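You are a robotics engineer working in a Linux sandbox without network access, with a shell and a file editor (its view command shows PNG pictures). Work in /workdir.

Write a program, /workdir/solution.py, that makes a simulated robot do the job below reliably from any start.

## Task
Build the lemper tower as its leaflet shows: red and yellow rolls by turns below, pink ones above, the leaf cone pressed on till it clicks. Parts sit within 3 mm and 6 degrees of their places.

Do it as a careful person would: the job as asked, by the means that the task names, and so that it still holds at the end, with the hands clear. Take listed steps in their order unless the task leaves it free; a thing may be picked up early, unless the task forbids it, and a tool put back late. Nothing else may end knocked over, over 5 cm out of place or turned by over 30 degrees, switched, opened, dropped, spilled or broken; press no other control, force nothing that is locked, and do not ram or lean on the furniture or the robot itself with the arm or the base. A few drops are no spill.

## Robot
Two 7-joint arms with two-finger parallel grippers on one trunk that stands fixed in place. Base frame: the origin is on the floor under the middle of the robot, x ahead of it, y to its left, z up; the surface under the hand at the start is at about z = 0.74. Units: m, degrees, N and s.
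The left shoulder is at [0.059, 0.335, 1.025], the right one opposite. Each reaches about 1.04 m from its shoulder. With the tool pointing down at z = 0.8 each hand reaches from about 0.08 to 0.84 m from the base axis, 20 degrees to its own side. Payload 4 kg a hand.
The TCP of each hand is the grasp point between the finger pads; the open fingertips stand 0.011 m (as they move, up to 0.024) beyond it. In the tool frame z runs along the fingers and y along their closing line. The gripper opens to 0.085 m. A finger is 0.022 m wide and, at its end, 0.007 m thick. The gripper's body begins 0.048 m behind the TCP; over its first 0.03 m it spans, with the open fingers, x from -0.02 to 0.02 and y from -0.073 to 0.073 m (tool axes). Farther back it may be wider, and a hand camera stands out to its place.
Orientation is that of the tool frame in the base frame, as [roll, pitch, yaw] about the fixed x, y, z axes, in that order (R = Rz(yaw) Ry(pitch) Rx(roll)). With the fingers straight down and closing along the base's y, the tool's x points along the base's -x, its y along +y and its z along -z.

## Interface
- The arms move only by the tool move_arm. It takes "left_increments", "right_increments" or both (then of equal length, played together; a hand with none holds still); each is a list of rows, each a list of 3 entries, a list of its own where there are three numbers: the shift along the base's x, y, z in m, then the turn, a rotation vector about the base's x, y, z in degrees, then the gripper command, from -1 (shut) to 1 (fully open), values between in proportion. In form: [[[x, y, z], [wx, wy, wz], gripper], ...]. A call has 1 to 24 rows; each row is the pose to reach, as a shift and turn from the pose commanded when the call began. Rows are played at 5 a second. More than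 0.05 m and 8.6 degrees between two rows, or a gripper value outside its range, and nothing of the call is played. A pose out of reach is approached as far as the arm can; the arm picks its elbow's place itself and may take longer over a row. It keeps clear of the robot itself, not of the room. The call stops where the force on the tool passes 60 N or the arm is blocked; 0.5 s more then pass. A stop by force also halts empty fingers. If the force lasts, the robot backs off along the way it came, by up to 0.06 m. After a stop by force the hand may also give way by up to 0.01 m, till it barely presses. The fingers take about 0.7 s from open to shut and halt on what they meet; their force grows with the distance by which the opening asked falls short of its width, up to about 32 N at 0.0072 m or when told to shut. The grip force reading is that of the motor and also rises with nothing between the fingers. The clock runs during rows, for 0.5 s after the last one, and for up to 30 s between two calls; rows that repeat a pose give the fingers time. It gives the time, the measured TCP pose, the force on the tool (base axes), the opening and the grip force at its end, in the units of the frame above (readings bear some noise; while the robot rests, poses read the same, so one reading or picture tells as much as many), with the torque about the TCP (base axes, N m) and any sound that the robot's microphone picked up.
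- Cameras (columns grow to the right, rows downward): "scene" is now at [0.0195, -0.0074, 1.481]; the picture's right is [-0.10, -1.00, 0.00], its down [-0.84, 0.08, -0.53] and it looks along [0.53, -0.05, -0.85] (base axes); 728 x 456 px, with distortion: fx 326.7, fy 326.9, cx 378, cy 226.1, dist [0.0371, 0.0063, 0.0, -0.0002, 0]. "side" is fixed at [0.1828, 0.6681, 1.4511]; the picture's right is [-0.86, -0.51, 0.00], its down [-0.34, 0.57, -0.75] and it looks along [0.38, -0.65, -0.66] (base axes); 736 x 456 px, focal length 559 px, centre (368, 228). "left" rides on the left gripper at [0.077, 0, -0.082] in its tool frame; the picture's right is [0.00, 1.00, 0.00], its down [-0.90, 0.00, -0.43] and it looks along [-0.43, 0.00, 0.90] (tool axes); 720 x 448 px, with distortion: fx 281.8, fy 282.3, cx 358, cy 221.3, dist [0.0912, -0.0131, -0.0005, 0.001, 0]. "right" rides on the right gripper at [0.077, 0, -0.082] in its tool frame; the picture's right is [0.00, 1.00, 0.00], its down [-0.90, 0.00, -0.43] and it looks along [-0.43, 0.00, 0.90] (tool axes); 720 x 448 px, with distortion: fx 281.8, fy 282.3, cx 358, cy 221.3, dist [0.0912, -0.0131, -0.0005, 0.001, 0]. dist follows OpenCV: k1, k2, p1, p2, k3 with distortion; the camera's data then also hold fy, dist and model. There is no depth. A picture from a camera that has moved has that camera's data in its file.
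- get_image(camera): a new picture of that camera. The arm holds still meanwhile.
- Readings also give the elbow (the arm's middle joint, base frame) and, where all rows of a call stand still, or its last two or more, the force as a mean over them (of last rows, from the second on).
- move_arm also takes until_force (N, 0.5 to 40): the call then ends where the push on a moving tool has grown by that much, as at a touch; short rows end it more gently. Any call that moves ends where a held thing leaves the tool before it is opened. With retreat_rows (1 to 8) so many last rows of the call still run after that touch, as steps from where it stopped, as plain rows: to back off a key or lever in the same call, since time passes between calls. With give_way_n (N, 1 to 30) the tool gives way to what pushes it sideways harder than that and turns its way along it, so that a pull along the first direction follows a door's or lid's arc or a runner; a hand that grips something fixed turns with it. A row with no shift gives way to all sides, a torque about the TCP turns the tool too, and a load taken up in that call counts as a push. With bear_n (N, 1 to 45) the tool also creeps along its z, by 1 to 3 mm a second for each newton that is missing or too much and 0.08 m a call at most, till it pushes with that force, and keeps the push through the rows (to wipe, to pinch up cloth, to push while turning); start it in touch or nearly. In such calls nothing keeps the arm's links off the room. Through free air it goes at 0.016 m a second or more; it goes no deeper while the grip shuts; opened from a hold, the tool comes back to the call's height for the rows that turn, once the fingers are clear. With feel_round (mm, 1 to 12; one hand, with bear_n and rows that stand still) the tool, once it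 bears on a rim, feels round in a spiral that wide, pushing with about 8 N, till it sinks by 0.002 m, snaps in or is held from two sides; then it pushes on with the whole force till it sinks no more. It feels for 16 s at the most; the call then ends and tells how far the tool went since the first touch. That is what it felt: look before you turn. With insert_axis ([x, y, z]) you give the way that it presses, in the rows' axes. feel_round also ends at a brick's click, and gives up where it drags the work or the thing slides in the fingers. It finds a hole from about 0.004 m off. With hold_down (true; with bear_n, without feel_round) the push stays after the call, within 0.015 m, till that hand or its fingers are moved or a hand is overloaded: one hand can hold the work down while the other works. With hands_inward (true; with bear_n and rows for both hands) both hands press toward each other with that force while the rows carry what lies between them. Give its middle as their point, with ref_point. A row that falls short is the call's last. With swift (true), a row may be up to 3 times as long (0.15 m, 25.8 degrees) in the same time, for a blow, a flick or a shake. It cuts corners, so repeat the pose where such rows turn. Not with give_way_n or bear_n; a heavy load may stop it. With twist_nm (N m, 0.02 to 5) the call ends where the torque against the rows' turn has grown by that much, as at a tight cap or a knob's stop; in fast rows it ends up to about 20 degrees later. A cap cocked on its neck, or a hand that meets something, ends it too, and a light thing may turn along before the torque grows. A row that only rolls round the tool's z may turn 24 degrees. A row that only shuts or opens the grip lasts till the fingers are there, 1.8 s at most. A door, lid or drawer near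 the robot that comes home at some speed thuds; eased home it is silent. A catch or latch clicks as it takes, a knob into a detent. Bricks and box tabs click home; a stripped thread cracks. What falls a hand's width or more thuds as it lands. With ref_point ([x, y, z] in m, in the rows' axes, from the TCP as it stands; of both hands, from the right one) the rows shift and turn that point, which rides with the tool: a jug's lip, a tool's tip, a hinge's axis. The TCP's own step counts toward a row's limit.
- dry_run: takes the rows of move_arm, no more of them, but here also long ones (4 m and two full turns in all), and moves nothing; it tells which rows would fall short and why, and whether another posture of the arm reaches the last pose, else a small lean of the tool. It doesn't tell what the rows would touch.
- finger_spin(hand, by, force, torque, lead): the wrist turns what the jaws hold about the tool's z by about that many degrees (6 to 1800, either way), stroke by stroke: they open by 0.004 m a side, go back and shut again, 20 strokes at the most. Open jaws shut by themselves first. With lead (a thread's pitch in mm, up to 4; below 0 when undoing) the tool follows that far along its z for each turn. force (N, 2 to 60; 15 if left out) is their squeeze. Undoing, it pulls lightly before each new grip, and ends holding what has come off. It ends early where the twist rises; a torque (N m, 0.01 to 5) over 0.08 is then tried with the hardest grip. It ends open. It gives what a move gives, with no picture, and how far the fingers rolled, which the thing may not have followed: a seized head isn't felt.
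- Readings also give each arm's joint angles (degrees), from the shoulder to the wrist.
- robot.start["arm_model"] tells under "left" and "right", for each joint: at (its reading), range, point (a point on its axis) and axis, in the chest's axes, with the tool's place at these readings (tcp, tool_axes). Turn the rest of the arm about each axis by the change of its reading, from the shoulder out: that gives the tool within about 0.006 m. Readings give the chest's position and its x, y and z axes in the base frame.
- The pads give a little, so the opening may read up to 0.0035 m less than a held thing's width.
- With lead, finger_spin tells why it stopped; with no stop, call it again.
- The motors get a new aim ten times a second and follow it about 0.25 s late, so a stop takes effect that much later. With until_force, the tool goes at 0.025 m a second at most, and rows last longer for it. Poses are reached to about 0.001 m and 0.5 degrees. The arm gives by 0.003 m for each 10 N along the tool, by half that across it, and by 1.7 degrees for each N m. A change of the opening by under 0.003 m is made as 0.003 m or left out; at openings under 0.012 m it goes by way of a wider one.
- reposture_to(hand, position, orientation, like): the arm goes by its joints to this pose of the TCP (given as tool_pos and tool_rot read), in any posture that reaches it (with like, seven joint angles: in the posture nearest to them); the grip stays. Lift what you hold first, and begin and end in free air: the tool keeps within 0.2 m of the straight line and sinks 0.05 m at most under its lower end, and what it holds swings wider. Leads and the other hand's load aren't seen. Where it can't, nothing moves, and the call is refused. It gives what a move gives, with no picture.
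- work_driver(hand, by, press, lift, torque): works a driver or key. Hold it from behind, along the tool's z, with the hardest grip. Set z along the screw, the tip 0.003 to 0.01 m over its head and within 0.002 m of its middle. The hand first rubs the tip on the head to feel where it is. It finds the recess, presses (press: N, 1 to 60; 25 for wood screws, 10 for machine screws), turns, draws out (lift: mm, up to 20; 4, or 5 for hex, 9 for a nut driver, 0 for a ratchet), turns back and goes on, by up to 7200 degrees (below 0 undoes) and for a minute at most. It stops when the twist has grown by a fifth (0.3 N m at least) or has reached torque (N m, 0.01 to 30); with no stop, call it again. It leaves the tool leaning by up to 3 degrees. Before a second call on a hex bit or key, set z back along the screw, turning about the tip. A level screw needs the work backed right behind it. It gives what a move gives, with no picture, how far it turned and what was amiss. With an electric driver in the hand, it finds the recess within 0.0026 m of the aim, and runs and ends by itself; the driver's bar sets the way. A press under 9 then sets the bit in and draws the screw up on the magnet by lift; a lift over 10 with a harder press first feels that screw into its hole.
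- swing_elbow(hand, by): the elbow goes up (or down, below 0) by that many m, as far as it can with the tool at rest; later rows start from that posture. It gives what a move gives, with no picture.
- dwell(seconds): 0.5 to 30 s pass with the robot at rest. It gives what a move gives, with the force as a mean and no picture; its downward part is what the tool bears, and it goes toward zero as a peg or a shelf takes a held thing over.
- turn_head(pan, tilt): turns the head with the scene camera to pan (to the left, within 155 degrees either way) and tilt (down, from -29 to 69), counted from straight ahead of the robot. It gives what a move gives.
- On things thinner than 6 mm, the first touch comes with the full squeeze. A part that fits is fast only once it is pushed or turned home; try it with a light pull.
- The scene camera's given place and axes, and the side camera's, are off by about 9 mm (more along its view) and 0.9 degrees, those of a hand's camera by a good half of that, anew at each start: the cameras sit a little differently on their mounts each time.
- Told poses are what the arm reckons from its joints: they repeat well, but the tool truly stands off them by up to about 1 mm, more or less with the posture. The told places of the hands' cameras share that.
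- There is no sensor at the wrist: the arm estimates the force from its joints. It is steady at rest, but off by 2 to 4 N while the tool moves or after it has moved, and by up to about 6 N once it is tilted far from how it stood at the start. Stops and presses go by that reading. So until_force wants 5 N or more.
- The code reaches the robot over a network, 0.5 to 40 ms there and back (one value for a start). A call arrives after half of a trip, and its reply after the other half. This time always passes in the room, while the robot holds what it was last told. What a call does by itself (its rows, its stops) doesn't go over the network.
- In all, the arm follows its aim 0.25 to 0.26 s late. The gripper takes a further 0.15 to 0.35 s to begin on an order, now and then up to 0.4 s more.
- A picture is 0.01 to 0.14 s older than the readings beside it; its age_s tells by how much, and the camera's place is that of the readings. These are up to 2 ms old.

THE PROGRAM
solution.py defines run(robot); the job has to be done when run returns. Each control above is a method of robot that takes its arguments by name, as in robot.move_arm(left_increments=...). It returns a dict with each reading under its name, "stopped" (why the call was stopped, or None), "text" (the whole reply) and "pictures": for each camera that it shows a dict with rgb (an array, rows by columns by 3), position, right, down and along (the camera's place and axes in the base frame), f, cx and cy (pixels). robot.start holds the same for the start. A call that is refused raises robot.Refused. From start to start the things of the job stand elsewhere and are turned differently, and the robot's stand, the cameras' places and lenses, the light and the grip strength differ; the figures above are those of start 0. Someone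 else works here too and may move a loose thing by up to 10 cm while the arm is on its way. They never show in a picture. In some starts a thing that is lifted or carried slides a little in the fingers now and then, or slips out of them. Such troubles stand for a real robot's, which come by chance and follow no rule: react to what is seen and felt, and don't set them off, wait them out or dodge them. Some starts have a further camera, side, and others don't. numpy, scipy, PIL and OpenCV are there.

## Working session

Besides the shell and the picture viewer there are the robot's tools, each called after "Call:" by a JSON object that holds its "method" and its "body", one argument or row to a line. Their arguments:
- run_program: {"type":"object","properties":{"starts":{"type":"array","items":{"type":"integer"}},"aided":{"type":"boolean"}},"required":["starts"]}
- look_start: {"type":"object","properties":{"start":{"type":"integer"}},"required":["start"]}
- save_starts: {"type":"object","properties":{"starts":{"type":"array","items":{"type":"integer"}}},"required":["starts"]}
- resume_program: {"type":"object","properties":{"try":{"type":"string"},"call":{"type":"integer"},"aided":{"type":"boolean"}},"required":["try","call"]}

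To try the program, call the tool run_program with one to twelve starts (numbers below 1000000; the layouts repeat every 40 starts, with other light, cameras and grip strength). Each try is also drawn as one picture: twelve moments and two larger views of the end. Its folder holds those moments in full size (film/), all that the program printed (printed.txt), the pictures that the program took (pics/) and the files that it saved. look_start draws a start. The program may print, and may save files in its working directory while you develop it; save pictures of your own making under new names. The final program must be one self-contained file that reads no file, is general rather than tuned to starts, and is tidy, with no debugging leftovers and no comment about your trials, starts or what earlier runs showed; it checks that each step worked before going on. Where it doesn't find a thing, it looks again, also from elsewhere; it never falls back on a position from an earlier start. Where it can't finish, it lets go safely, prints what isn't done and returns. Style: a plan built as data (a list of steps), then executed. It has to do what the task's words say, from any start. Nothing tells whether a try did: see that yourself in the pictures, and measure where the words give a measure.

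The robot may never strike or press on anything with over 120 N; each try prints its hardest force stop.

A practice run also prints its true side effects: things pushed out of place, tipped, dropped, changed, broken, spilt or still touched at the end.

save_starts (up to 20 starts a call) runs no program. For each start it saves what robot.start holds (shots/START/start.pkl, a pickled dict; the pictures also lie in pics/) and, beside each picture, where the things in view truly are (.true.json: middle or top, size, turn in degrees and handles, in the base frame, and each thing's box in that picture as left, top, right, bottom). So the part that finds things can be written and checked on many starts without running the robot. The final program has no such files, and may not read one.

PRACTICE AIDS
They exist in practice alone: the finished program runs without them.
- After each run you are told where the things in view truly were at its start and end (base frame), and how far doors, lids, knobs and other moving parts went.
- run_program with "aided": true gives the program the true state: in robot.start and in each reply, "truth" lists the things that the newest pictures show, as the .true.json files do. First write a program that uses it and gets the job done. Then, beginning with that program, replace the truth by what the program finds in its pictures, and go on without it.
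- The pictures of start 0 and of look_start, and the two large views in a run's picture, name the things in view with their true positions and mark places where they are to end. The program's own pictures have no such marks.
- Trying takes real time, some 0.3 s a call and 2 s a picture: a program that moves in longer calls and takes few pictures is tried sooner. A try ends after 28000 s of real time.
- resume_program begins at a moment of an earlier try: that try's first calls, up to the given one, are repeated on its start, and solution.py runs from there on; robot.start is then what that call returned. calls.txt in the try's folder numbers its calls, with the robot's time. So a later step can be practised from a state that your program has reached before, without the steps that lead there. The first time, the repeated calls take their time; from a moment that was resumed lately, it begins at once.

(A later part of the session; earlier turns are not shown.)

```bash
cd /workdir; cat src/10_head.py src/20_view.py src/30_shapes.py
```

```text
"""Builds the lemper tower: red and yellow rolls by turns on the base, the spacer, the upper
tier, pink rolls over the yellow ones, and the leaf cone pressed on till it clicks.

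The parts are found by fitting their known shapes to the hand cameras' pictures. Lengths are in
metres, angles in degrees, and poses are 4 x 4 matrices in the robot's base frame.
"""
from collections import namedtuple
from dataclasses import dataclass
from functools import lru_cache
from itertools import product

import cv2
import numpy as np
from scipy import ndimage
from scipy.spatial.transform import Rotation

TABLE_Z = 0.740
BOARD_Z = 0.749
BOARD_SIZE = (0.245, 0.860)
WORK_AREA = ((0.10, 1.00), (-0.84, 0.84))

X, Y, Z = np.eye(3)
DOWN = np.diag([-1.0, 1, -1, 1])


class Trouble(Exception):
    """An attempt went wrong; the step may be tried again."""


# ---------------------------------------------------------------------------------- geometry

def unit(v):
    return v / np.maximum(np.linalg.norm(v, axis=-1, keepdims=True), 1e-12)


def pose(position=(0, 0, 0), rotation=np.eye(3)):
    matrix = np.eye(4)
    matrix[:3, :3], matrix[:3, 3] = rotation, position
    return matrix


def turn(axis, degrees):
    return pose(rotation=cv2.Rodrigues(np.asarray(axis, float) * np.radians(degrees))[0])


def twist(step):
    """The pose for a shift and a rotation vector in radians."""
    return pose(step[:3], cv2.Rodrigues(np.array(step[3:], float))[0])


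def inverse(p):
    return pose(-p[:3, :3].T @ p[:3, 3], p[:3, :3].T)


def apply(p, points):
    return np.asarray(points) @ p[:3, :3].T + p[:3, 3]


def shifted(p, shift):
    return pose(shift) @ p


def turned(p, axis, degrees, pivot=None):
    """The pose turned about an axis of the base frame through the pivot (its own origin)."""
    pivot = p[:3, 3] if pivot is None else np.asarray(pivot)
    return pose(pivot) @ turn(axis, degrees) @ pose(-pivot) @ p


def rotvec(start, end):
    """The turn from one pose to another, in base axes and degrees."""
    return Rotation.from_matrix(end[:3, :3] @ start[:3, :3].T).as_rotvec(degrees=True)


def distance(a, b):
    return float(np.linalg.norm(a[:3, 3] - b[:3, 3]))


def swing(a, b):
    return float(np.linalg.norm(rotvec(a, b)))


def angle(u, v):
    return float(np.degrees(np.arccos(np.clip(unit(u) @ unit(v), -1, 1))))


def tilt(p):
    return angle(p[:3, 2], Z)


def heading(v):
    return float(np.degrees(np.arctan2(v[1], v[0])))


def wrap(degrees, period=360):
    return (degrees + period / 2) % period - period / 2


def ramp(value, low, high):
    return np.clip((value - low) / (high - low), 0, 1)


def spokes(count):
    a = (np.arange(count) + 0.5) * 2 * np.pi / count
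    return np.c_[np.cos(a), np.sin(a), np.zeros(count)]


def box_points(low, high, step):
    """Points on the faces of a box."""
    axes = [np.linspace(a, b, max(2, int(np.ceil((b - a) / step)) + 1)) for a, b in zip(low, high)]
    grid = np.stack(np.meshgrid(*axes), -1).reshape(-1, 3)
    return grid[(np.isclose(grid, low) | np.isclose(grid, high)).any(1)]


def behind_boxes(eye, points, boxes):
    """Which points a box, given by two corners, hides from the eye."""
    boxes = np.asarray(boxes)
    rays = points - eye
    rays = np.where(np.abs(rays) < 1e-9, 1e-9, rays)
    t = (boxes[:, :, None, :] - eye) / rays
    near, far = t.min(1).max(-1), t.max(1).min(-1)
    return ((near < far) & (near < 1) & (far > 0)).any(0)


def finger_reach(opening):
    """How far the fingertips stand beyond the tool's point."""
    return np.interp(opening, [0, 0.025, 0.046, 0.065, 0.085], [0.024, 0.0235, 0.0215, 0.0175, 0.011])


def gripper_boxes(opening):
    """The hand's outline as boxes in the tool frame; the first two are the finger pads."""
    half, tip = opening / 2, finger_reach(opening)
    finger = [((-0.011, half, tip - 0.0375), (0.011, half + 0.0075, tip)),
              ((-0.014, half + 0.002, tip - 0.045), (0.014, half + 0.016, tip - 0.031)),
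              ((-0.019, half - 0.002, tip - 0.060), (0.019, half + 0.031, tip - 0.040)),
              ((-0.020, 0.0, -0.095), (0.020, 0.073, -0.048))]
    boxes = []
    for (x0, y0, z0), (x1, y1, z1) in finger:
        boxes += [((x0, y0, z0), (x1, y1, z1)), ((x0, -y1, z0), (x1, -y0, z1))]
    return np.array(boxes + [((-0.054, -0.018, -0.120), (-0.030, 0.018, -0.084)),
                             ((-0.038, -0.038, -0.150), (0.038, 0.038, -0.097)),
                             ((0.062, -0.015, -0.115), (0.099, 0.015, -0.083)),
                             ((0.0, -0.046, -0.175), (0.086, 0.046, -0.146)),
                             ((-0.046, -0.046, -0.360), (0.046, 0.046, -0.150))])


# ---------------------------------------------------------------------------------- pictures

COLOURS = ("table", "wood", "bamboo", "green", "red", "yellow", "pink", "white", "dark")
TABLE, WOOD, BAMBOO, GREEN, RED, YELLOW, PINK, WHITE, DARK = range(len(COLOURS))
WOOD_CHROMA = np.array([0.25, -0.40])
TABLE_CHROMA = np.array([-0.155, 0.03])


def log_colours(rgb):
    """ln(R/G), ln(B/G) and ln(G) of each pixel."""
    red, green, blue = np.log(cv2.GaussianBlur(rgb, (0, 0), 0.7) + 6).transpose(2, 0, 1)
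    return red - green, blue - green, green


class Camera:
    """What is learnt about one camera: how it sits on its mount, and its colour cast."""

    def __init__(self):
        self.mount = np.eye(4)
        self.counts = np.zeros((200, 200))

    def cast(self, a, b, light):
        """The chroma shift that puts the board's and the table's colours where they belong."""
        lit = light > 4.0
        self.counts += np.histogram2d(a[lit], b[lit], 200, [(-1, 1)] * 2)[0]
        density = np.sqrt(ndimage.gaussian_filter(self.counts, 1.5))
        shifts = np.mgrid[-15:16, -15:16].reshape(2, -1).T
        wood, table = (density[tuple((shifts + np.floor(c * 100 + 100).astype(int)).T)]
                       for c in (WOOD_CHROMA, TABLE_CHROMA))
        return shifts[np.argmax(wood * table)] / 100

    def classify(self, rgb):
        """How much each pixel looks like each of COLOURS, from 0 to 1."""
        a, b, light = log_colours(rgb)
        da, db = self.cast(a, b, light) + WOOD_CHROMA
        a, b = a - da, b - db
        table = ramp(np.hypot(a + 0.41, b - 0.42), 0.15, 0.09) * ramp(light, 3.6, 4.0)
        brown = ramp(np.abs(b + 0.03), 0.30, 0.20) * ramp(light, 3.4, 3.8)
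        wood = brown * ramp(a, -0.085, -0.045) * ramp(a, 0.25, 0.15)
        maps = [table,
                wood,
                brown * ramp(a, -0.045, -0.085) * ramp(a, -0.30, -0.22) + wood / 2,
                ramp(a, -0.17, -0.29) * ramp(b + a, -0.02, -0.16),
                ramp(a, 0.35, 0.55),
                ramp(b, -0.35, -0.6) * ramp(a, -0.26, -0.16),
                ramp(a + b, 0.25, 0.45) * ramp(b, 0.2, 0.33) * ramp(a, 0.55, 0.40),
                ramp(np.hypot(a + 0.2, b - 0.27), 0.22, 0.12) * ramp(light, 4.5, 4.9),
                ramp(light, 4.4, 3.9)]
        return np.stack(maps, -1).astype(np.float32)


class View:
    """A hand camera's picture, with the camera's place and the hand that is in the way."""

    def __init__(self, picture, camera, tool, opening):
        self.camera, self.tool, self.opening = camera, tool, opening
        axes = np.array([picture["right"], picture["down"], picture["along"]], float).T
        self.told = pose(picture["position"], Rotation.from_matrix(axes).as_matrix())
        self.focal = np.array([picture["f"], picture.get("fy", picture["f"])])
        self.centre = np.array([picture["cx"], picture["cy"]])
        self.dist = np.array(picture.get("dist", np.zeros(5)), float)
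        rgb = picture["rgb"].astype(np.float32)
        self.size = np.array(rgb.shape[1::-1])
        self.rgb = cv2.GaussianBlur(rgb, (0, 0), 0.6)
        self.maps = (camera.classify(rgb) * 255).astype(np.uint8)

    @property
    def pose(self):
        return self.told @ self.camera.mount

    @property
    def eye(self):
        return self.pose[:3, 3]

    def pixels(self, local):
        """The pixels of points that are given in the camera's own frame."""
        xy = local[..., :2] / np.maximum(local[..., 2:], 1e-3)
        x, y = xy[..., 0], xy[..., 1]
        k1, k2, p1, p2, k3 = self.dist
        r = np.minimum(x * x + y * y, 3.0)
        gain = 1 + r * (k1 + r * (k2 + r * k3))
        bent = np.stack([x * gain + 2 * p1 * x * y + p2 * (r + 2 * x * x),
                         y * gain + 2 * p2 * x * y + p1 * (r + 2 * y * y)], -1)
        return bent * self.focal + self.centre

    def project(self, points):
        return self.pixels(apply(inverse(self.pose), points))

    def on_level(self, pixels, z):
        """Where the rays of these pixels meet the level z."""
        matrix = np.array([[self.focal[0], 0, self.centre[0]], [0, self.focal[1], self.centre[1]], [0, 0, 1]])
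        xy = cv2.undistortPoints(np.array(pixels, float).reshape(-1, 1, 2), matrix, self.dist).reshape(-1, 2)
        rays = np.c_[xy, np.ones(len(xy))] @ self.pose[:3, :3].T
        return self.eye + rays * ((z - self.eye[2]) / np.minimum(rays[:, 2], -1e-3))[:, None]

    def inside(self, pixels, border=3):
        return ((pixels > border) & (pixels < self.size - 1 - border)).all(-1)

    def colour(self, pixels, which):
        """How much the pixels look like the colour, or each like its own colour."""
        at = np.clip(np.rint(pixels), 0, self.size - 1).astype(int)
        return self.maps[at[..., 1], at[..., 0], which] / 255

    def sees(self, points, others=()):
        """Which points lie in the picture and behind neither the hand nor one of the things."""
        seen = self.inside(self.project(points))
        eye = self.eye
        screens = [(self.tool, gripper_boxes(self.opening)[:8] + [[-0.002], [0.002]])]
        if len(points):
            middle = points.mean(0)
            ray, spread = unit(middle - eye), np.linalg.norm(points - middle, axis=1).max()
            for thing in others:
                offset = thing.pose[:3, 3] - eye
                if offset @ offset - (offset @ ray) ** 2 < (spread + thing.shape.size) ** 2:
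                    screens.append((thing.pose, thing.shape.screens))
        for place, boxes in screens:
            back = inverse(place)
            seen[seen] = ~behind_boxes(apply(back, eye), apply(back, points[seen]), boxes)
        return seen

    def cover(self, things):
        """The pixels that show the things, with a little to spare."""
        mask = np.zeros(self.size[::-1], np.uint8)
        for thing in things:
            r, top = thing.shape.post
            for corners in (thing.shape.corners, box_points((-r, -r, 0), (r, r, top), 1)):
                local = apply(inverse(self.pose) @ thing.pose, corners)
                if local[:, 2].min() > 0.02:
                    cv2.fillConvexPoly(mask, cv2.convexHull(np.rint(self.pixels(local)).astype(np.int32)), 1)
        return cv2.dilate(mask, np.ones((9, 9))) > 0


# ------------------------------------------------------------------------------------ shapes

ANY = -1
Edges = namedtuple("Edges", "points along outward inner outer")
Skin = namedtuple("Skin", "points normals colours")
Grip = namedtuple("Grip", "tool width opening cost")


def edges(points, along, outward, inner, outer=ANY, keep=slice(None)):
    """Samples of a visible edge, with the colours on its inner and its outer side."""
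    count = len(points)
    return Edges(points[keep], *(np.broadcast_to(v, (count, 3))[keep] for v in (along, outward)),
                 *(np.broadcast_to(c, count)[keep] for c in (inner, outer)))


def joined(parts):
    return type(parts[0])(*(np.concatenate(column) for column in zip(*parts)))


def facing(eye, points, normals):
    return (unit(eye - points) * normals).sum(-1)


def bore_edges(eye, radius, z, side):
    """The dark mouth of a bore in an end face that looks along side * Z."""
    out = spokes(20)
    points = out * radius + z * Z
    return edges(points, np.cross(Z, out), out, DARK, keep=facing(eye, points, side * Z) > 0.4)


def lathe(profile, step):
    """Evenly spread points and normals on a solid of revolution; profile lists (radius, z)."""
    points, normals = [], []
    for (r0, z0), (r1, z1) in zip(profile, profile[1:]):
        length = np.hypot(r1 - r0, z1 - z0)
        rings = max(1, round(length / step))
        for t in (np.arange(rings) + 0.5) / rings:
            radius = r0 + t * (r1 - r0)
            out = spokes(max(3, round(2 * np.pi * radius * length / rings / step ** 2)))
            points.append(out * radius + (z0 + t * (z1 - z0)) * Z)
            normals.append((out * (z1 - z0) - (r1 - r0) * Z) / length)
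    return np.concatenate(points), np.concatenate(normals)


def grip_on(point, frame, lean, bite, width, cost=0.0, play=0.007):
    """The jaws close along the frame's y; their tips reach bite past the point, leaning from its z."""
    tool = pose(point) @ frame @ turn(Y, lean) @ DOWN @ pose((bite - finger_reach(width)) * Z)
    return Grip(tool, width, width + 2 * play, cost)


class Convex:
    """A convex part: corners span it, paint() colours it, marks() are the edges drawn on it.

    rests are the ways it may lie, twins the turns that leave it looking the same. It is sought
    where its cue colour shows on one of its levels. screens are boxes that stand for what it hides.
    """
    step, size, blob, scan, period, post = 0.004, 0.04, 0.008, (0.018, 0.003, 15), 180, (0, 0)
    soft, steady = False, 2

    @property
    def solid(self):
        return self.skin.points

    def pressed(self, axis, opening):
        """The shape that it has between jaws that close along this axis."""
        return self

    def square(self, place):
        """The same pose, spun so that the shape's grips suit the way it lies."""
        if not 20 < tilt(place) < 160:
            return place
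        return place @ turn(Z, wrap(heading(place[2, :3]), 180))

    def outline(self, eye):
        ahead = unit(self.corners.mean(0) - eye)
        across = np.linalg.svd(ahead[None])[2][1:]
        rays = self.corners - eye
        flat = rays @ across.T / (rays @ ahead)[:, None]
        loop = self.corners[cv2.convexHull(flat.astype(np.float32), returnPoints=False)[:, 0]]
        steps = np.roll(loop, -1, 0) - loop
        lengths = np.linalg.norm(steps - np.outer(steps @ ahead, ahead), axis=1)
        run = np.r_[0, np.cumsum(lengths)]
        at = np.arange(0.001, run[-1], 0.0025)
        k = np.searchsorted(run, at) - 1
        points = loop[k] + steps[k] * ((at - run[k]) / lengths[k])[:, None]
        outward = unit(np.cross(steps[k], points - eye))
        outward *= np.sign(((points - self.corners.mean(0)) * outward).sum(1))[:, None]
        return edges(points, unit(steps[k]), outward, self.paint(points))

    def edges(self, eye):
        return joined([self.outline(eye), *self.marks(eye)])

    def visible(self, eye):
        """How much of its area each point of the skin shows to the eye."""
        return np.maximum(facing(eye, self.skin.points, self.skin.normals) - 0.15, 0)


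class Roll(Convex):
    """A soft roll lies along its y; the diamond on its band looks along its z."""
    count, levels, soft, steady, taper = 3, (0.030,), True, 4, 0.915
    core = np.array([0.038, 0.060, 0.034])

    def __init__(self, colour, squash=np.ones(3)):
        self.name, self.cue = f"{COLOURS[colour]} roll", colour
        self.half = np.array([0.0201, 0.0298, 0.0175]) * squash
        self.band, self.diamond = 0.017 * squash[1], np.array([0.0117, 0.0084]) * squash[:2]
        ring, _ = self.section(40)
        rings = ((self.band, 1), (self.half[1], self.taper))
        self.corners = np.concatenate([ring * scale + side * y * Y for y, scale in rings for side in (1, -1)])
        ring, normals = self.section(32)
        points = [ring * (1 if abs(y) < self.band else 0.95) + y * Y for y in np.arange(-0.028, 0.029, self.step)]
        normals = [normals] * len(points)
        cap = np.array(list(product(np.arange(-0.014, 0.015, self.step), [0], np.arange(-0.012, 0.013, self.step))))
        for side in (1, -1):
            points.append(cap + side * self.half[1] * Y)
            normals.append(np.tile(side * Y, (len(cap), 1)))
        points = np.concatenate(points)
        self.skin = Skin(points, np.concatenate(normals), self.paint(points))
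        self.screens = np.array([(-self.half * s, self.half * s) for s in ((1, 1, 0.7), (0.7, 1, 1))])
        self.rests = [turn(Y, a) for a in (0, 90, 180, 270)] + [turn(X, 90)]
        self.twins = [np.eye(4), turn(Z, 180)]
        frames = ((turn(Z, 90), 0.0), (np.eye(4), 1.5), (turn(X, 90), 0.5))
        self.grips = [grip_on((0, 0, 0), frame, lean, bite, width, cost + extra, play)
                      for (frame, cost), width in zip(frames, self.core) for lean in range(0, 360, 15)
                      for bite, extra, play in ((0.007, 0, 0.007), (0.002, 1, 0.005))]

    def square(self, place):
        return place

    def pressed(self, axis, opening):
        closing = np.abs(axis) > 0.8
        return Roll(self.cue, np.where(closing, np.minimum(opening / self.core, 1), 1))

    def section(self, count):
        """Evenly spaced points round the band, with their normals."""
        out = spokes(360)[:, [0, 2, 1]]
        out /= ((np.abs(out) ** 3).sum(1) ** (1 / 3))[:, None]
        run = np.cumsum(np.linalg.norm((np.roll(out, -1, 0) - out) * self.half, axis=1))
        out = out[np.searchsorted(run, (np.arange(count) + 0.5) / count * run[-1])]
        return out * self.half, unit(out * np.abs(out) / self.half)

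    def paint(self, points):
        x, y, z = points.T
        diamond = (np.abs(x) / self.diamond[0] + np.abs(y) / self.diamond[1] < 1) & (z > 0)
        leaf = (np.abs(y) > self.band) | ((np.abs(x) < 0.005) & (z < 0))
        return np.where(leaf, GREEN, np.where(diamond, WHITE, self.cue))

    def marks(self, eye):
        ring, normals = self.section(48)
        for side in (1, -1):
            points = ring + side * self.band * Y
            yield edges(points, np.cross(Y, normals), side * Y, self.cue, GREEN, facing(eye, points, normals) > 0.3)
        t = np.linspace(0.2, 0.8, 4)[:, None]
        for sx, sy in product((1, -1), repeat=2):
            a, b = sx * self.diamond[0] * X, sy * self.diamond[1] * Y
            points = a + t * (b - a)
            points[:, 2] = self.half[2] * (1 - np.abs(points[:, 0] / self.half[0]) ** 3) ** (1 / 3)
            yield edges(points, unit(b - a), unit(a + b), WHITE, self.cue, facing(eye, points, Z) > 0.35)


class Spacer(Convex):
    """A tube along its z, about its middle."""
    name, count, cue, levels, step = "spacer", 1, BAMBOO, (0.018, 0.057), 0.003
    radius, length, bore = 0.0126, 0.058, 0.00645

    def __init__(self):
        r, h = self.radius, self.length / 2
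        self.corners = np.concatenate([spokes(36) * r + z * Z for z in (-h, h)])
        points, normals = lathe([(0, -h), (r, -h), (r, h), (0, h)], self.step)
        self.skin = Skin(points, normals, self.paint(points))
        self.screens = np.array([((-0.011, -0.011, -h), (0.011, 0.011, h))])
        self.rests = [np.eye(4), turn(Y, 90)]
        self.twins = [turn(Z, a) @ turn(Y, b) for a in range(0, 360, 30) for b in (0, 180)]
        self.grips = [grip_on(z * Z, np.eye(4), side * lean, bite, 2 * r, cost)
                      for side in (1, -1) for lean in (0, 30, 40, 50, 60, 75, 90)
                      for z, bite, cost in ((0.014, 0.010, 0), (0.012, 0.003, 0.7), (0.0, 0.007, 0.3))]

    def paint(self, points):
        return np.where(np.hypot(points[:, 0], points[:, 1]) < self.bore, DARK, BAMBOO)

    def marks(self, eye):
        out = spokes(32)
        for side in (1, -1):
            z = side * self.length / 2
            points = out * self.radius + z * Z
            yield bore_edges(eye, self.bore, z, side)
            yield edges(points, np.cross(Z, out), out, BAMBOO,
                        keep=(facing(eye, points, side * Z) > 0.3) & (facing(eye, points, out) > 0.1))


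class Cone(Convex):
    """The leaf cone stands on its gold collar, its tip along its z."""
    name, count, cue, levels, size, period = "cone", 1, GREEN, (0.024,), 0.08, 360
    radius, collar, leaf, length, bore = 0.0194, 0.0183, 0.0202, 0.075, 0.0063

    def __init__(self):
        profile = [(self.radius, 0), (self.leaf, self.collar), (0.0005, self.length)]
        self.corners = np.concatenate([spokes(48) * r + z * Z for r, z in profile])
        points, normals = lathe([(0, 0), *profile], self.step)
        self.skin = Skin(points, normals, self.paint(points))
        self.screens = np.array([((-r, -r, 0), (r, r, z)) for r, z in ((0.017, 0.027), (0.009, 0.05), (0.003, 0.07))])
        self.rests = [np.eye(4), turn(Y, 108), turn(Y, 90)]
        self.twins = [turn(Z, a) for a in range(0, 360, 30)]
        self.grips = [grip_on(z * Z, np.eye(4), side * lean, bite, 2 * self.leaf, cost)
                      for side in (1, -1) for lean in (35, 45, 55, 65, 75, 90, 105, 120)
                      for z, bite, cost in ((0.013, 0.010, 0), (0.014, 0.004, 0.7))]

    def paint(self, points):
        gold = np.where(np.hypot(points[:, 0], points[:, 1]) < self.bore, DARK, YELLOW)
        return np.where(points[:, 2] < self.collar - 1e-5, gold, GREEN)

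    def marks(self, eye):
        out = spokes(48)
        points = out * self.leaf + self.collar * Z
        yield edges(points, np.cross(Z, out), -Z, GREEN, YELLOW, facing(eye, points, out) > 0.3)
        yield bore_edges(eye, self.bore, 0, -1)


class Tray:
    """A round tray with fenced pockets about a post. Its first pocket lies along its x."""
    count, cue, levels, step, blob, scan = 1, BAMBOO, (0.013,), 0.004, 0.045, (0.036, 0.003, 3)
    soft, steady = False, 1
    wall, half_width, half_length = 0.0032, 0.02265, 0.03355

    def __init__(self):
        x0, x1, y = self.reach - self.half_length, self.reach + self.half_length, self.half_width
        long, short = np.arange(x0 + 0.005, x1 - 0.005, self.step), np.arange(-0.016, 0.0161, self.step)
        walls = [(np.outer(long, X) + side * y * Y, Y) for side in (1, -1)]
        walls += [(np.outer(short, Y) + x * X, X) for x in (x0, x1)]
        r, top = self.post
        self.period, self.size = 360 / self.pockets, max(self.radius, top)
        self.twins = [turn(Z, k * self.period) for k in range(self.pockets)]
        self.lines = np.concatenate([apply(t, line) for t in self.twins for line, _ in walls])
        self.across = np.concatenate([np.tile(apply(t, a), (len(line), 1)) for t in self.twins for line, a in walls])
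        disc = [np.array([a, b, 0]) * self.radius for a, b in ((0.92, 0.38), (0.7, 0.7), (0.38, 0.92))]
        self.screens = np.array([((-r, -r, 0), (r, r, top))] + [(-c, c + (self.floor - 0.002) * Z) for c in disc])
        self.corners = np.concatenate([spokes(48) * self.radius + z * Z for z in (0, self.rim)])
        self.rests = [np.eye(4)]
        beside = np.concatenate([self.lines + side * 0.009 * self.across for side in (1, -1)])
        beside = beside[np.abs(np.linalg.norm(beside, axis=1) - self.radius / 2 - 0.005) < self.radius / 2 - 0.015]
        points = np.r_[self.lines + (self.floor + self.fence) / 2 * Z, beside[::2] + self.floor * Z]
        colours = np.where(np.arange(len(points)) < len(self.lines), GREEN, BAMBOO)
        self.skin = Skin(points, np.tile(Z, (len(points), 1)), colours)
        profile = [(self.radius, 0), (self.radius, self.rim), (self.radius - 0.006, self.rim),
                   (self.radius - 0.006, self.floor), (r, self.floor), (r, top), (0, top)]
        self.solid = np.r_[lathe(profile, 0.005)[0], self.lines + self.fence * Z]

    def pressed(self, axis, opening):
        return self

    def square(self, place):
        return place

    def visible(self, eye):
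        return ~behind_boxes(eye, self.skin.points, self.screens[:1]) * 1.0

    def edges(self, eye):
        parts = []
        for side in (1, -1):
            outward = side * self.across
            points = self.lines + outward * self.wall / 2
            points[:, 2] = np.where(facing(eye, points, outward) > 0, self.floor, self.fence)
            rays = eye - points
            at_rim = points + rays * ((self.rim - points[:, 2]) / rays[:, 2])[:, None]
            clear = np.hypot(*(at_rim + 0.002 * outward)[:, :2].T) < self.radius - 0.006
            parts.append(edges(points, np.cross(Z, outward), outward, GREEN,
                               keep=clear & ~behind_boxes(eye, points, self.screens[:1])))
        return joined(parts)

    def seat(self, k):
        """The pose of a roll in pocket k."""
        return turn(Z, k * self.period) @ pose((self.reach, 0, self.floor + Roll.core[2] / 2)) @ turn(Z, 90)


class Base(Tray):
    name, pockets, radius, rim, floor, fence = "base", 6, 0.1175, 0.021, 0.0128, 0.018
    reach, post = 0.0734, (0.006, 0.134)


class Tier(Tray):
    name, pockets, radius, rim, floor, fence = "upper tier", 3, 0.090, 0.016, 0.008, 0.0138
    reach, post = 0.0488, (0.0125, 0.048)

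    def __init__(self):
        super().__init__()
        self.grips = [grip_on(0.034 * Z, turn(Z, yaw), lean, bite, 2 * self.post[0], cost)
                      for yaw in range(0, 120, 20) for lean, bite, cost in
                      ((0, 0.014, 0), (20, 0.012, 0.5), (-20, 0.012, 0.5), (35, 0.009, 1), (-35, 0.009, 1))]
```

```bash
cd /workdir; cat src/40_fit.py src/45_find.py src/47_terrain.py
```

```text
# ----------------------------------------------------------------------------- fitting shapes

@dataclass(eq=False)
class Thing:
    """A part that has been found, and the tray that it sits on."""
    shape: object
    pose: np.ndarray
    on: object = None

    @property
    def middle(self):
        return apply(self.pose, self.shape.corners.mean(0))


def find_edges(view, shape, place, reach, others):
    """Looks across each expected edge, up to reach pixels, for the edge in the picture.

    Returns the shape's points, the edges' normals in the picture, the pixels found, their weights.
    """
    found = shape.edges(apply(inverse(place), view.eye))
    found = Edges(*(column[view.sees(apply(place, found.points), others)] for column in found))
    if not len(found.points):
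        return found.points, np.zeros((0, 2)), np.zeros((0, 2)), np.zeros(0)
    pixels, ahead, out = (view.project(apply(place, found.points + 1e-4 * v))
                          for v in (0, found.along, found.outward))
    normals = unit(ahead - pixels)[:, ::-1] * (1, -1)
    normals *= np.sign(((out - pixels) * normals).sum(1))[:, None]
    offsets = np.arange(-np.ceil(reach) - 3, np.ceil(reach) + 3.1, 0.5)
    line = (pixels[:, None] + offsets[:, None] * normals[:, None]).astype(np.float32)
    rgb = cv2.remap(view.rgb, line[..., 0], line[..., 1], cv2.INTER_CUBIC, borderMode=cv2.BORDER_REPLICATE)

    def at(values, k):
        return values[:, 6 + k:values.shape[1] - 6 + k]

    def contrast(k):
        return np.linalg.norm(at(rgb, k + 1) - at(rgb, k - 1), axis=-1)

    inner = view.colour(line, found.inner[:, None])
    outer = np.where(found.outer[:, None] == ANY, 1 - inner, view.colour(line, found.outer[:, None]))
    likely = (np.maximum.reduce([at(inner, k) for k in (-2, -3, -5)])
              * np.maximum.reduce([at(outer, k) for k in (3, 5)]))
    likely = np.maximum(likely, 0.2 * (found.outer[:, None] == ANY))
    before, here, after = contrast(-1), contrast(0), contrast(1)
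    offsets = offsets[6:-6]
    strength = likely * ramp(here, 2, 14) * ((here >= before) & (here > after))
    best = np.arange(len(pixels)), np.argmax(strength * here ** 0.3 * np.exp(-(offsets / reach) ** 2), 1)
    bend = np.minimum(before - 2 * here + after, -1e-6)[best]
    offset = offsets[best[1]] + np.clip(0.25 * (before - after)[best] / bend, -0.5, 0.5)
    return found.points, normals, pixels + offset[:, None] * normals, strength[best]


def edge_slopes(view, place, points, normals):
    """How the edges move in the picture as the thing, and as the camera, shifts and turns."""
    to_camera = inverse(view.pose)
    world = apply(place, points)
    local = apply(to_camera, world)
    pixels = view.pixels(local)
    slope = np.stack([((view.pixels(local + 1e-5 * a) - pixels) * normals).sum(1) for a in (X, Y, Z)], 1) / 1e-5
    outer = slope @ to_camera[:3, :3]
    return pixels, np.c_[outer, np.cross(world - place[:3, 3], outer)], -np.c_[slope, np.cross(local, slope)]


def fit(things, views, give, frame=np.eye(4), others=(), reaches=(6, 4, 3, 2, 1.5, 1.5), camera=None):
    """Moves the things, as one body, till their edges lie on those in the views.

    give tells how far the first thing's pose may be off: three shifts and three turns along the
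    frame's axes. With a camera, its mount is fitted too. Returns the first thing's new pose and
    the share of the edges that were found.
    """
    axes = np.kron(np.eye(2), frame[:3, :3])
    give = np.r_[give[:3], np.radians(give[3:]), 0.006, 0.006, 0.015, [0.012] * 3]
    free = slice(12 if camera else 6)
    guess = place = things[0].pose
    share = 0.0
    for reach in reaches:
        matches = []
        for view, thing in product(views, things):
            offset = inverse(guess) @ thing.pose
            points, *rest = find_edges(view, thing.shape, place @ offset, reach, [o for o in others if o is not thing])
            matches.append((view, apply(offset, points), *rest))
        for _ in range(2):
            rows, gaps, weights = [], [], []
            for view, points, normals, targets, strength in matches:
                pixels, own, mount = edge_slopes(view, place, points, normals)
                rows.append(np.c_[own @ axes, mount][:, free])
                gaps.append(((targets - pixels) * normals).sum(1))
                weights.append(strength)
            rows, gaps, weights = (np.concatenate(v) for v in (rows, gaps, weights))
            if len(gaps) < 12:
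                return guess, 0.0
            share = float(np.mean((weights > 0.15) * np.exp(-(gaps / 1.2) ** 2)))
            weights = weights / (1 + (gaps / (0.35 * reach)) ** 2) ** 2 / 2
            off = np.r_[place[:3, 3] - guess[:3, 3], np.radians(rotvec(guess, place))] @ axes
            if camera:
                off = np.r_[off, camera.mount[:3, 3], np.radians(rotvec(np.eye(4), camera.mount))]
            step = np.linalg.solve(rows.T @ (rows * weights[:, None]) + np.diag(give[free] ** -2.0),
                                   rows.T @ (weights * gaps) - off / give[free] ** 2)
            move = twist(axes @ step[:6])
            place = pose(place[:3, 3] + move[:3, 3], move[:3, :3] @ place[:3, :3])
            if camera:
                camera.mount = camera.mount @ twist(step[6:])
    return place, share


# ------------------------------------------------------------------------------ finding parts

CELL = 0.005
GRID = np.stack(np.meshgrid(*(np.arange(a, b, CELL) for a, b in WORK_AREA), [0], indexing="ij"), -1)[:, :, 0]
LOOSE = (0.008, 0.008, 0.005, 12, 12, 15)
LIKELY, SURE = 0.36, 0.5


def showing(shape, place, view, others):
    """The share of the shape that the view shows, times its scale there in pixels a millimetre."""
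    weights = shape.visible(apply(inverse(place), view.eye))
    seen = view.sees(apply(place, shape.skin.points[weights > 0]), others)
    share = (weights[weights > 0] * seen).sum() / weights.sum()
    return share, view.focal[0] / np.linalg.norm(view.eye - place[:3, 3]) / 1000


def best_views(shape, place, views, others, count):
    """Up to so many views that show the shape well and from different sides, and their joint worth."""
    worth = np.array([share ** 2 * scale * (share > 0.3 and scale > 0.45)
                      for share, scale in (showing(shape, place, view, others) for view in views)])
    rays = unit(np.array([view.eye for view in views]) - place[:3, 3])
    chosen, left = [], worth.copy()
    while len(chosen) < count and left.max() > 0:
        chosen.append(int(np.argmax(left)))
        left *= 0.4 + 0.6 * ramp(np.linalg.norm(rays - rays[chosen[-1]], axis=1), 0.1, 0.6)
        left[chosen] = 0
    return [views[k] for k in chosen], worth[chosen].sum()


def agreement(shape, place, views, others, shifts=np.zeros((1, 3))):
    """How well the views' colours match the shape's at this place, for each of the shifts."""
    hits, area = np.zeros((len(shifts), len(COLOURS))), np.full(len(COLOURS), 1e-9)
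    for view in views:
        weights = shape.visible(apply(inverse(place), view.eye))
        keep = np.flatnonzero(weights)
        keep = keep[view.sees(apply(place, shape.skin.points[keep]), others)]
        points, colours = apply(place, shape.skin.points[keep]), shape.skin.colours[keep]
        moves = view.project(place[:3, 3] + shifts) - view.project(place[:3, 3])
        shares = np.eye(len(COLOURS))[colours] * weights[keep, None] / np.linalg.norm(view.eye - place[:3, 3])
        hits += view.colour(view.project(points) + moves[:, None], colours) @ shares
        area += shares.sum(0)
    return (hits / np.sqrt(area)).sum(1) / np.sqrt(area).sum()


def refine(shape, guess, views, others, give=LOOSE, frame=np.eye(4)):
    """The fitted pose and its merit, from 0 to 1."""
    place, share = fit([Thing(shape, guess)], views, give, frame, others)
    return shape.square(place), float(np.sqrt(share) * agreement(shape, place, views, others)[0])


def lying(shape, rest, point):
    """The pose in which the shape lies in this rest with its cue over the point."""
    corners = apply(rest, shape.corners)
    cue = apply(rest, shape.skin.points[shape.skin.colours == shape.cue].mean(0))
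    return shifted(rest, (*(point[:2] - cue[:2]), point[2] - corners[:, 2].min()))


def scan(shape, rest, point, views, others):
    """The best of the poses in one rest, turned and shifted about the point."""
    span, step, degrees = shape.scan
    shifts = np.array(list(product(*[np.arange(-span, span + 1e-6, step)] * 2, [0])))
    upright = rest[2, 2] > 0.99 and len(shape.twins) >= 12
    best = (-1, None)
    for yaw in [0] if upright else np.arange(0, shape.period, degrees):
        place = lying(shape, turn(Z, yaw) @ rest, point)
        scores = agreement(shape, place, views, others, shifts)
        best = max(best, (scores.max(), shifted(place, shifts[np.argmax(scores)])), key=lambda b: b[0])
    return best


def samples(views, points, colours, others=()):
    """For each view, how much the points look like each colour; nan where it shows the hand or a thing."""
    layers = np.full((len(colours), len(views), len(points)), np.nan, np.float32)
    for k, view in enumerate(views):
        seen = np.flatnonzero(np.linalg.norm(points - view.eye, axis=1) < 0.7)
        seen = seen[view.sees(points[seen])]
        column, row = np.rint(view.project(points[seen])).astype(int).T
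        free = ~view.cover(others)[row, column]
        layers[:, k, seen[free]] = view.maps[row[free], column[free]][:, colours].T / 255
    return layers


def top_view(views, level, colours, others=()):
    points = (GRID + np.multiply.outer(level, Z)).reshape(-1, 3)
    return samples(views, points, colours, others).reshape(len(colours), -1, *GRID.shape[:2])


def average(layers):
    return np.nansum(layers, 0) / (np.isfinite(layers).sum(0) + 0.3)


def grown(mask, margin):
    """The cells within the margin of the mask."""
    return ndimage.distance_transform_edt(~mask) * CELL <= margin if mask.any() else mask


def footprints(things, margin):
    """The grid's cells that lie under the things, or within the margin of them."""
    covered = np.zeros(GRID.shape[:2], np.uint8)
    for thing in things:
        cells = (apply(thing.pose, thing.shape.corners)[:, :2] - GRID[0, 0, :2]) / CELL
        cv2.fillConvexPoly(covered, cv2.convexHull(np.rint(cells[:, ::-1] * 16).astype(np.int32)), 1, shift=4)
    return grown(covered > 0, margin)


def seeds(shape, views, others, floor):
    """A map of where the shape's cue shows over the floor, apart from the things that are known."""
    others = [thing for thing in others if shape.cue == BAMBOO or not isinstance(thing.shape, Tray)]
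    hints, area = np.zeros(floor.shape), np.isfinite(floor) & ~footprints(others, 0.005)
    for level in shape.levels:
        cue = average(ramp(top_view(views, np.nan_to_num(floor) + level, [shape.cue], others)[0], 0.55, 0.95))
        hints = np.maximum(hints, ndimage.gaussian_filter(cue * area, shape.blob / CELL) * area)
    return hints


def identify(shape, point, views, others):
    """The pose and merit of the best match of the shape near a point that it may lie on."""
    middle = lying(shape, shape.rests[0], point)
    views, worth = best_views(shape, middle, views, others, 5)
    if not views:
        return middle, 0.0
    found = sorted((scan(shape, rest, point, views[:3], others) for rest in shape.rests), key=lambda f: -f[0])
    fits = [refine(shape, place, views, others) for score, place in found if score > max(0.35, 0.7 * found[0][0])]
    place, merit = max(fits, key=lambda f: f[1], default=(middle, 0.0))
    return place, merit * min(1, np.sqrt(worth * shape.size / 0.045))


def search(shape, views, others, wanted, floor):
    """Up to so many new things of this shape; floor tells the height at which each cell may bear one."""
    hints, found = seeds(shape, views, others, floor), []
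    for _ in range(wanted + 7):
        cell = np.unravel_index(np.argmax(hints), hints.shape)
        if hints[cell] < 0.06 or sum(merit > SURE for merit, _ in found) == wanted:
            break
        known = [*others, *(thing for _, thing in found)]
        place, merit = identify(shape, GRID[cell] + floor[cell] * Z, views, known)
        thing = Thing(shape, place)
        hints[np.linalg.norm(GRID - GRID[cell], axis=-1) < 2.5 * shape.blob] = 0
        if merit > LIKELY and all(np.linalg.norm(thing.middle - other.middle) > 0.025 for other in known):
            found.append((merit, thing))
            hints[footprints([thing], 0.012)] = 0
    return [thing for _, thing in sorted(found, key=lambda f: -f[0])[:wanted]]


# ----------------------------------------------------------------------------------- terrain

def largest(mask):
    labels, count = ndimage.label(mask)
    return labels == 1 + np.argmax(np.bincount(labels.ravel(), minlength=2)[1:]) if count else mask


def board_cells(evidence):
    """The cells of the board: where its rectangle covers the most evidence."""
    size = max(evidence.shape)
    best = (-np.inf, None)
    for degrees in np.arange(-90, 90, 0.5):
        matrix = cv2.getRotationMatrix2D((evidence.shape[1] / 2, evidence.shape[0] / 2), degrees, 1)
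        matrix[1, 2] += (size - evidence.shape[0]) / 2
        sums = cv2.blur(cv2.warpAffine(evidence, matrix, (size, size)), tuple(round(s / CELL) | 1 for s in BOARD_SIZE[::-1]))
        _, score, _, at = cv2.minMaxLoc(sums)
        best = max(best, (score, matrix - np.c_[np.zeros((2, 2)), at]), key=lambda b: b[0])
    rows, columns = np.indices(evidence.shape)
    offsets = np.stack([columns, rows, np.ones_like(rows)], -1) @ best[1].T * CELL
    return (np.abs(offsets) < np.array(BOARD_SIZE[::-1]) / 2).all(-1)


def cells_at(points):
    cells = np.rint((points[..., :2] - GRID[0, 0, :2]) / CELL).astype(int)
    return tuple(np.moveaxis(np.clip(cells, 0, np.array(GRID.shape[:2]) - 1), -1, 0))


class Terrain:
    """What is not a part: the table, the board, the leaflet and other clutter, as heights on the grid."""
    tall, leaflet_slope = 0.28, 3.0

    def __init__(self, views):
        table, white = top_view(views, TABLE_Z, [TABLE, WHITE])
        self.unseen = ~ndimage.binary_closing(np.isfinite(table).any(0), iterations=2)
        bare = ndimage.binary_opening((table > 0.7).any(0))
        outline = np.zeros(bare.shape, np.uint8)
        cv2.fillConvexPoly(outline, cv2.convexHull(np.argwhere(largest(bare))[:, ::-1].astype(np.int32)), 1)
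        self.table = outline > 0
        wood, table = top_view(views, BOARD_Z, [WOOD, TABLE])
        self.board = board_cells(((average(wood) - average(table)) * self.table).astype(np.float32))
        self.support = np.where(self.board, BOARD_Z, TABLE_Z)
        foreign = ndimage.binary_opening(self.table & ~bare & ~self.board & ~self.unseen, iterations=2)
        front = largest(foreign & (average(white) > 0.3))
        self.leaflet = np.maximum.accumulate(ndimage.binary_closing(front, iterations=4))
        self.area = grown(self.table, 0.02) & ~self.leaflet
        self.lay_out(np.zeros(bare.shape))

    def lay_out(self, clutter):
        """Sets the heights. The leaflet leans back from its foot."""
        leaflet = np.minimum(np.cumsum(self.leaflet, 0) * CELL * self.leaflet_slope, self.tall)
        self.taken = self.leaflet | (clutter > 0)
        self.heights = ndimage.maximum_filter(
            np.maximum(self.support, TABLE_Z + np.where(self.leaflet, leaflet, clutter)), 3)

    def ground(self, views, points, things):
        """Through which points some view sees the table or the board, and which points any view sees."""
        table, wood = samples(views, points, [TABLE, WOOD], things)
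        board = grown(self.board, CELL)
        for layer, view in zip(wood, views):
            rays = points - view.eye
            layer *= board[cells_at(view.eye + rays * ((BOARD_Z - view.eye[2]) / np.minimum(rays[:, 2:], -1e-3)))]
        return (table + wood > 0.7).any(0), np.isfinite(table).any(0)

    def measure(self, views, things):
        """Gives the clutter, which is all that the things do not account for, the heights it may have."""
        inner = ~grown(~self.table, 0.01) & ~footprints(things, 0.003) & ~self.leaflet
        free, seen = self.ground(views, GRID[inner] + self.support[inner][:, None] * Z, things)
        clutter = np.zeros_like(inner)
        clutter[inner] = seen & ~free
        clutter = ndimage.binary_opening(clutter, np.ones((3, 3)))
        levels = np.r_[0.004:0.06:0.006, 0.06:self.tall:0.02]
        points = (GRID[clutter][:, None] + (TABLE_Z + levels)[:, None] * Z).reshape(-1, 3)
        free = self.ground(views, points, things)[0].reshape(-1, len(levels))
        heights = np.zeros(inner.shape)
        heights[clutter] = np.where(free.any(1), levels[free.argmax(1)], self.tall)
        self.flatten_sieve(heights, average(top_view(views, TABLE_Z, [WOOD, YELLOW], things).sum(0)))
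        self.lay_out(np.where(self.unseen, self.tall, heights))

    @staticmethod
    def flatten_sieve(heights, golden):
        """A small round golden patch is the sieve disc, which is flat but for its knob."""
        labels, count = ndimage.label(heights > 0)
        for patch in (labels == k + 1 for k in range(count)):
            middle, radius = cv2.minEnclosingCircle(GRID[patch][:, :2].astype(np.float32) * 1000)
            if 30 < radius < 55 and golden[patch].mean() > 0.3:
                knob = np.linalg.norm(GRID[patch][:, :2] * 1000 - middle, axis=1) < 10
                heights[patch] = np.where(knob, 0.021, 0.004)
```

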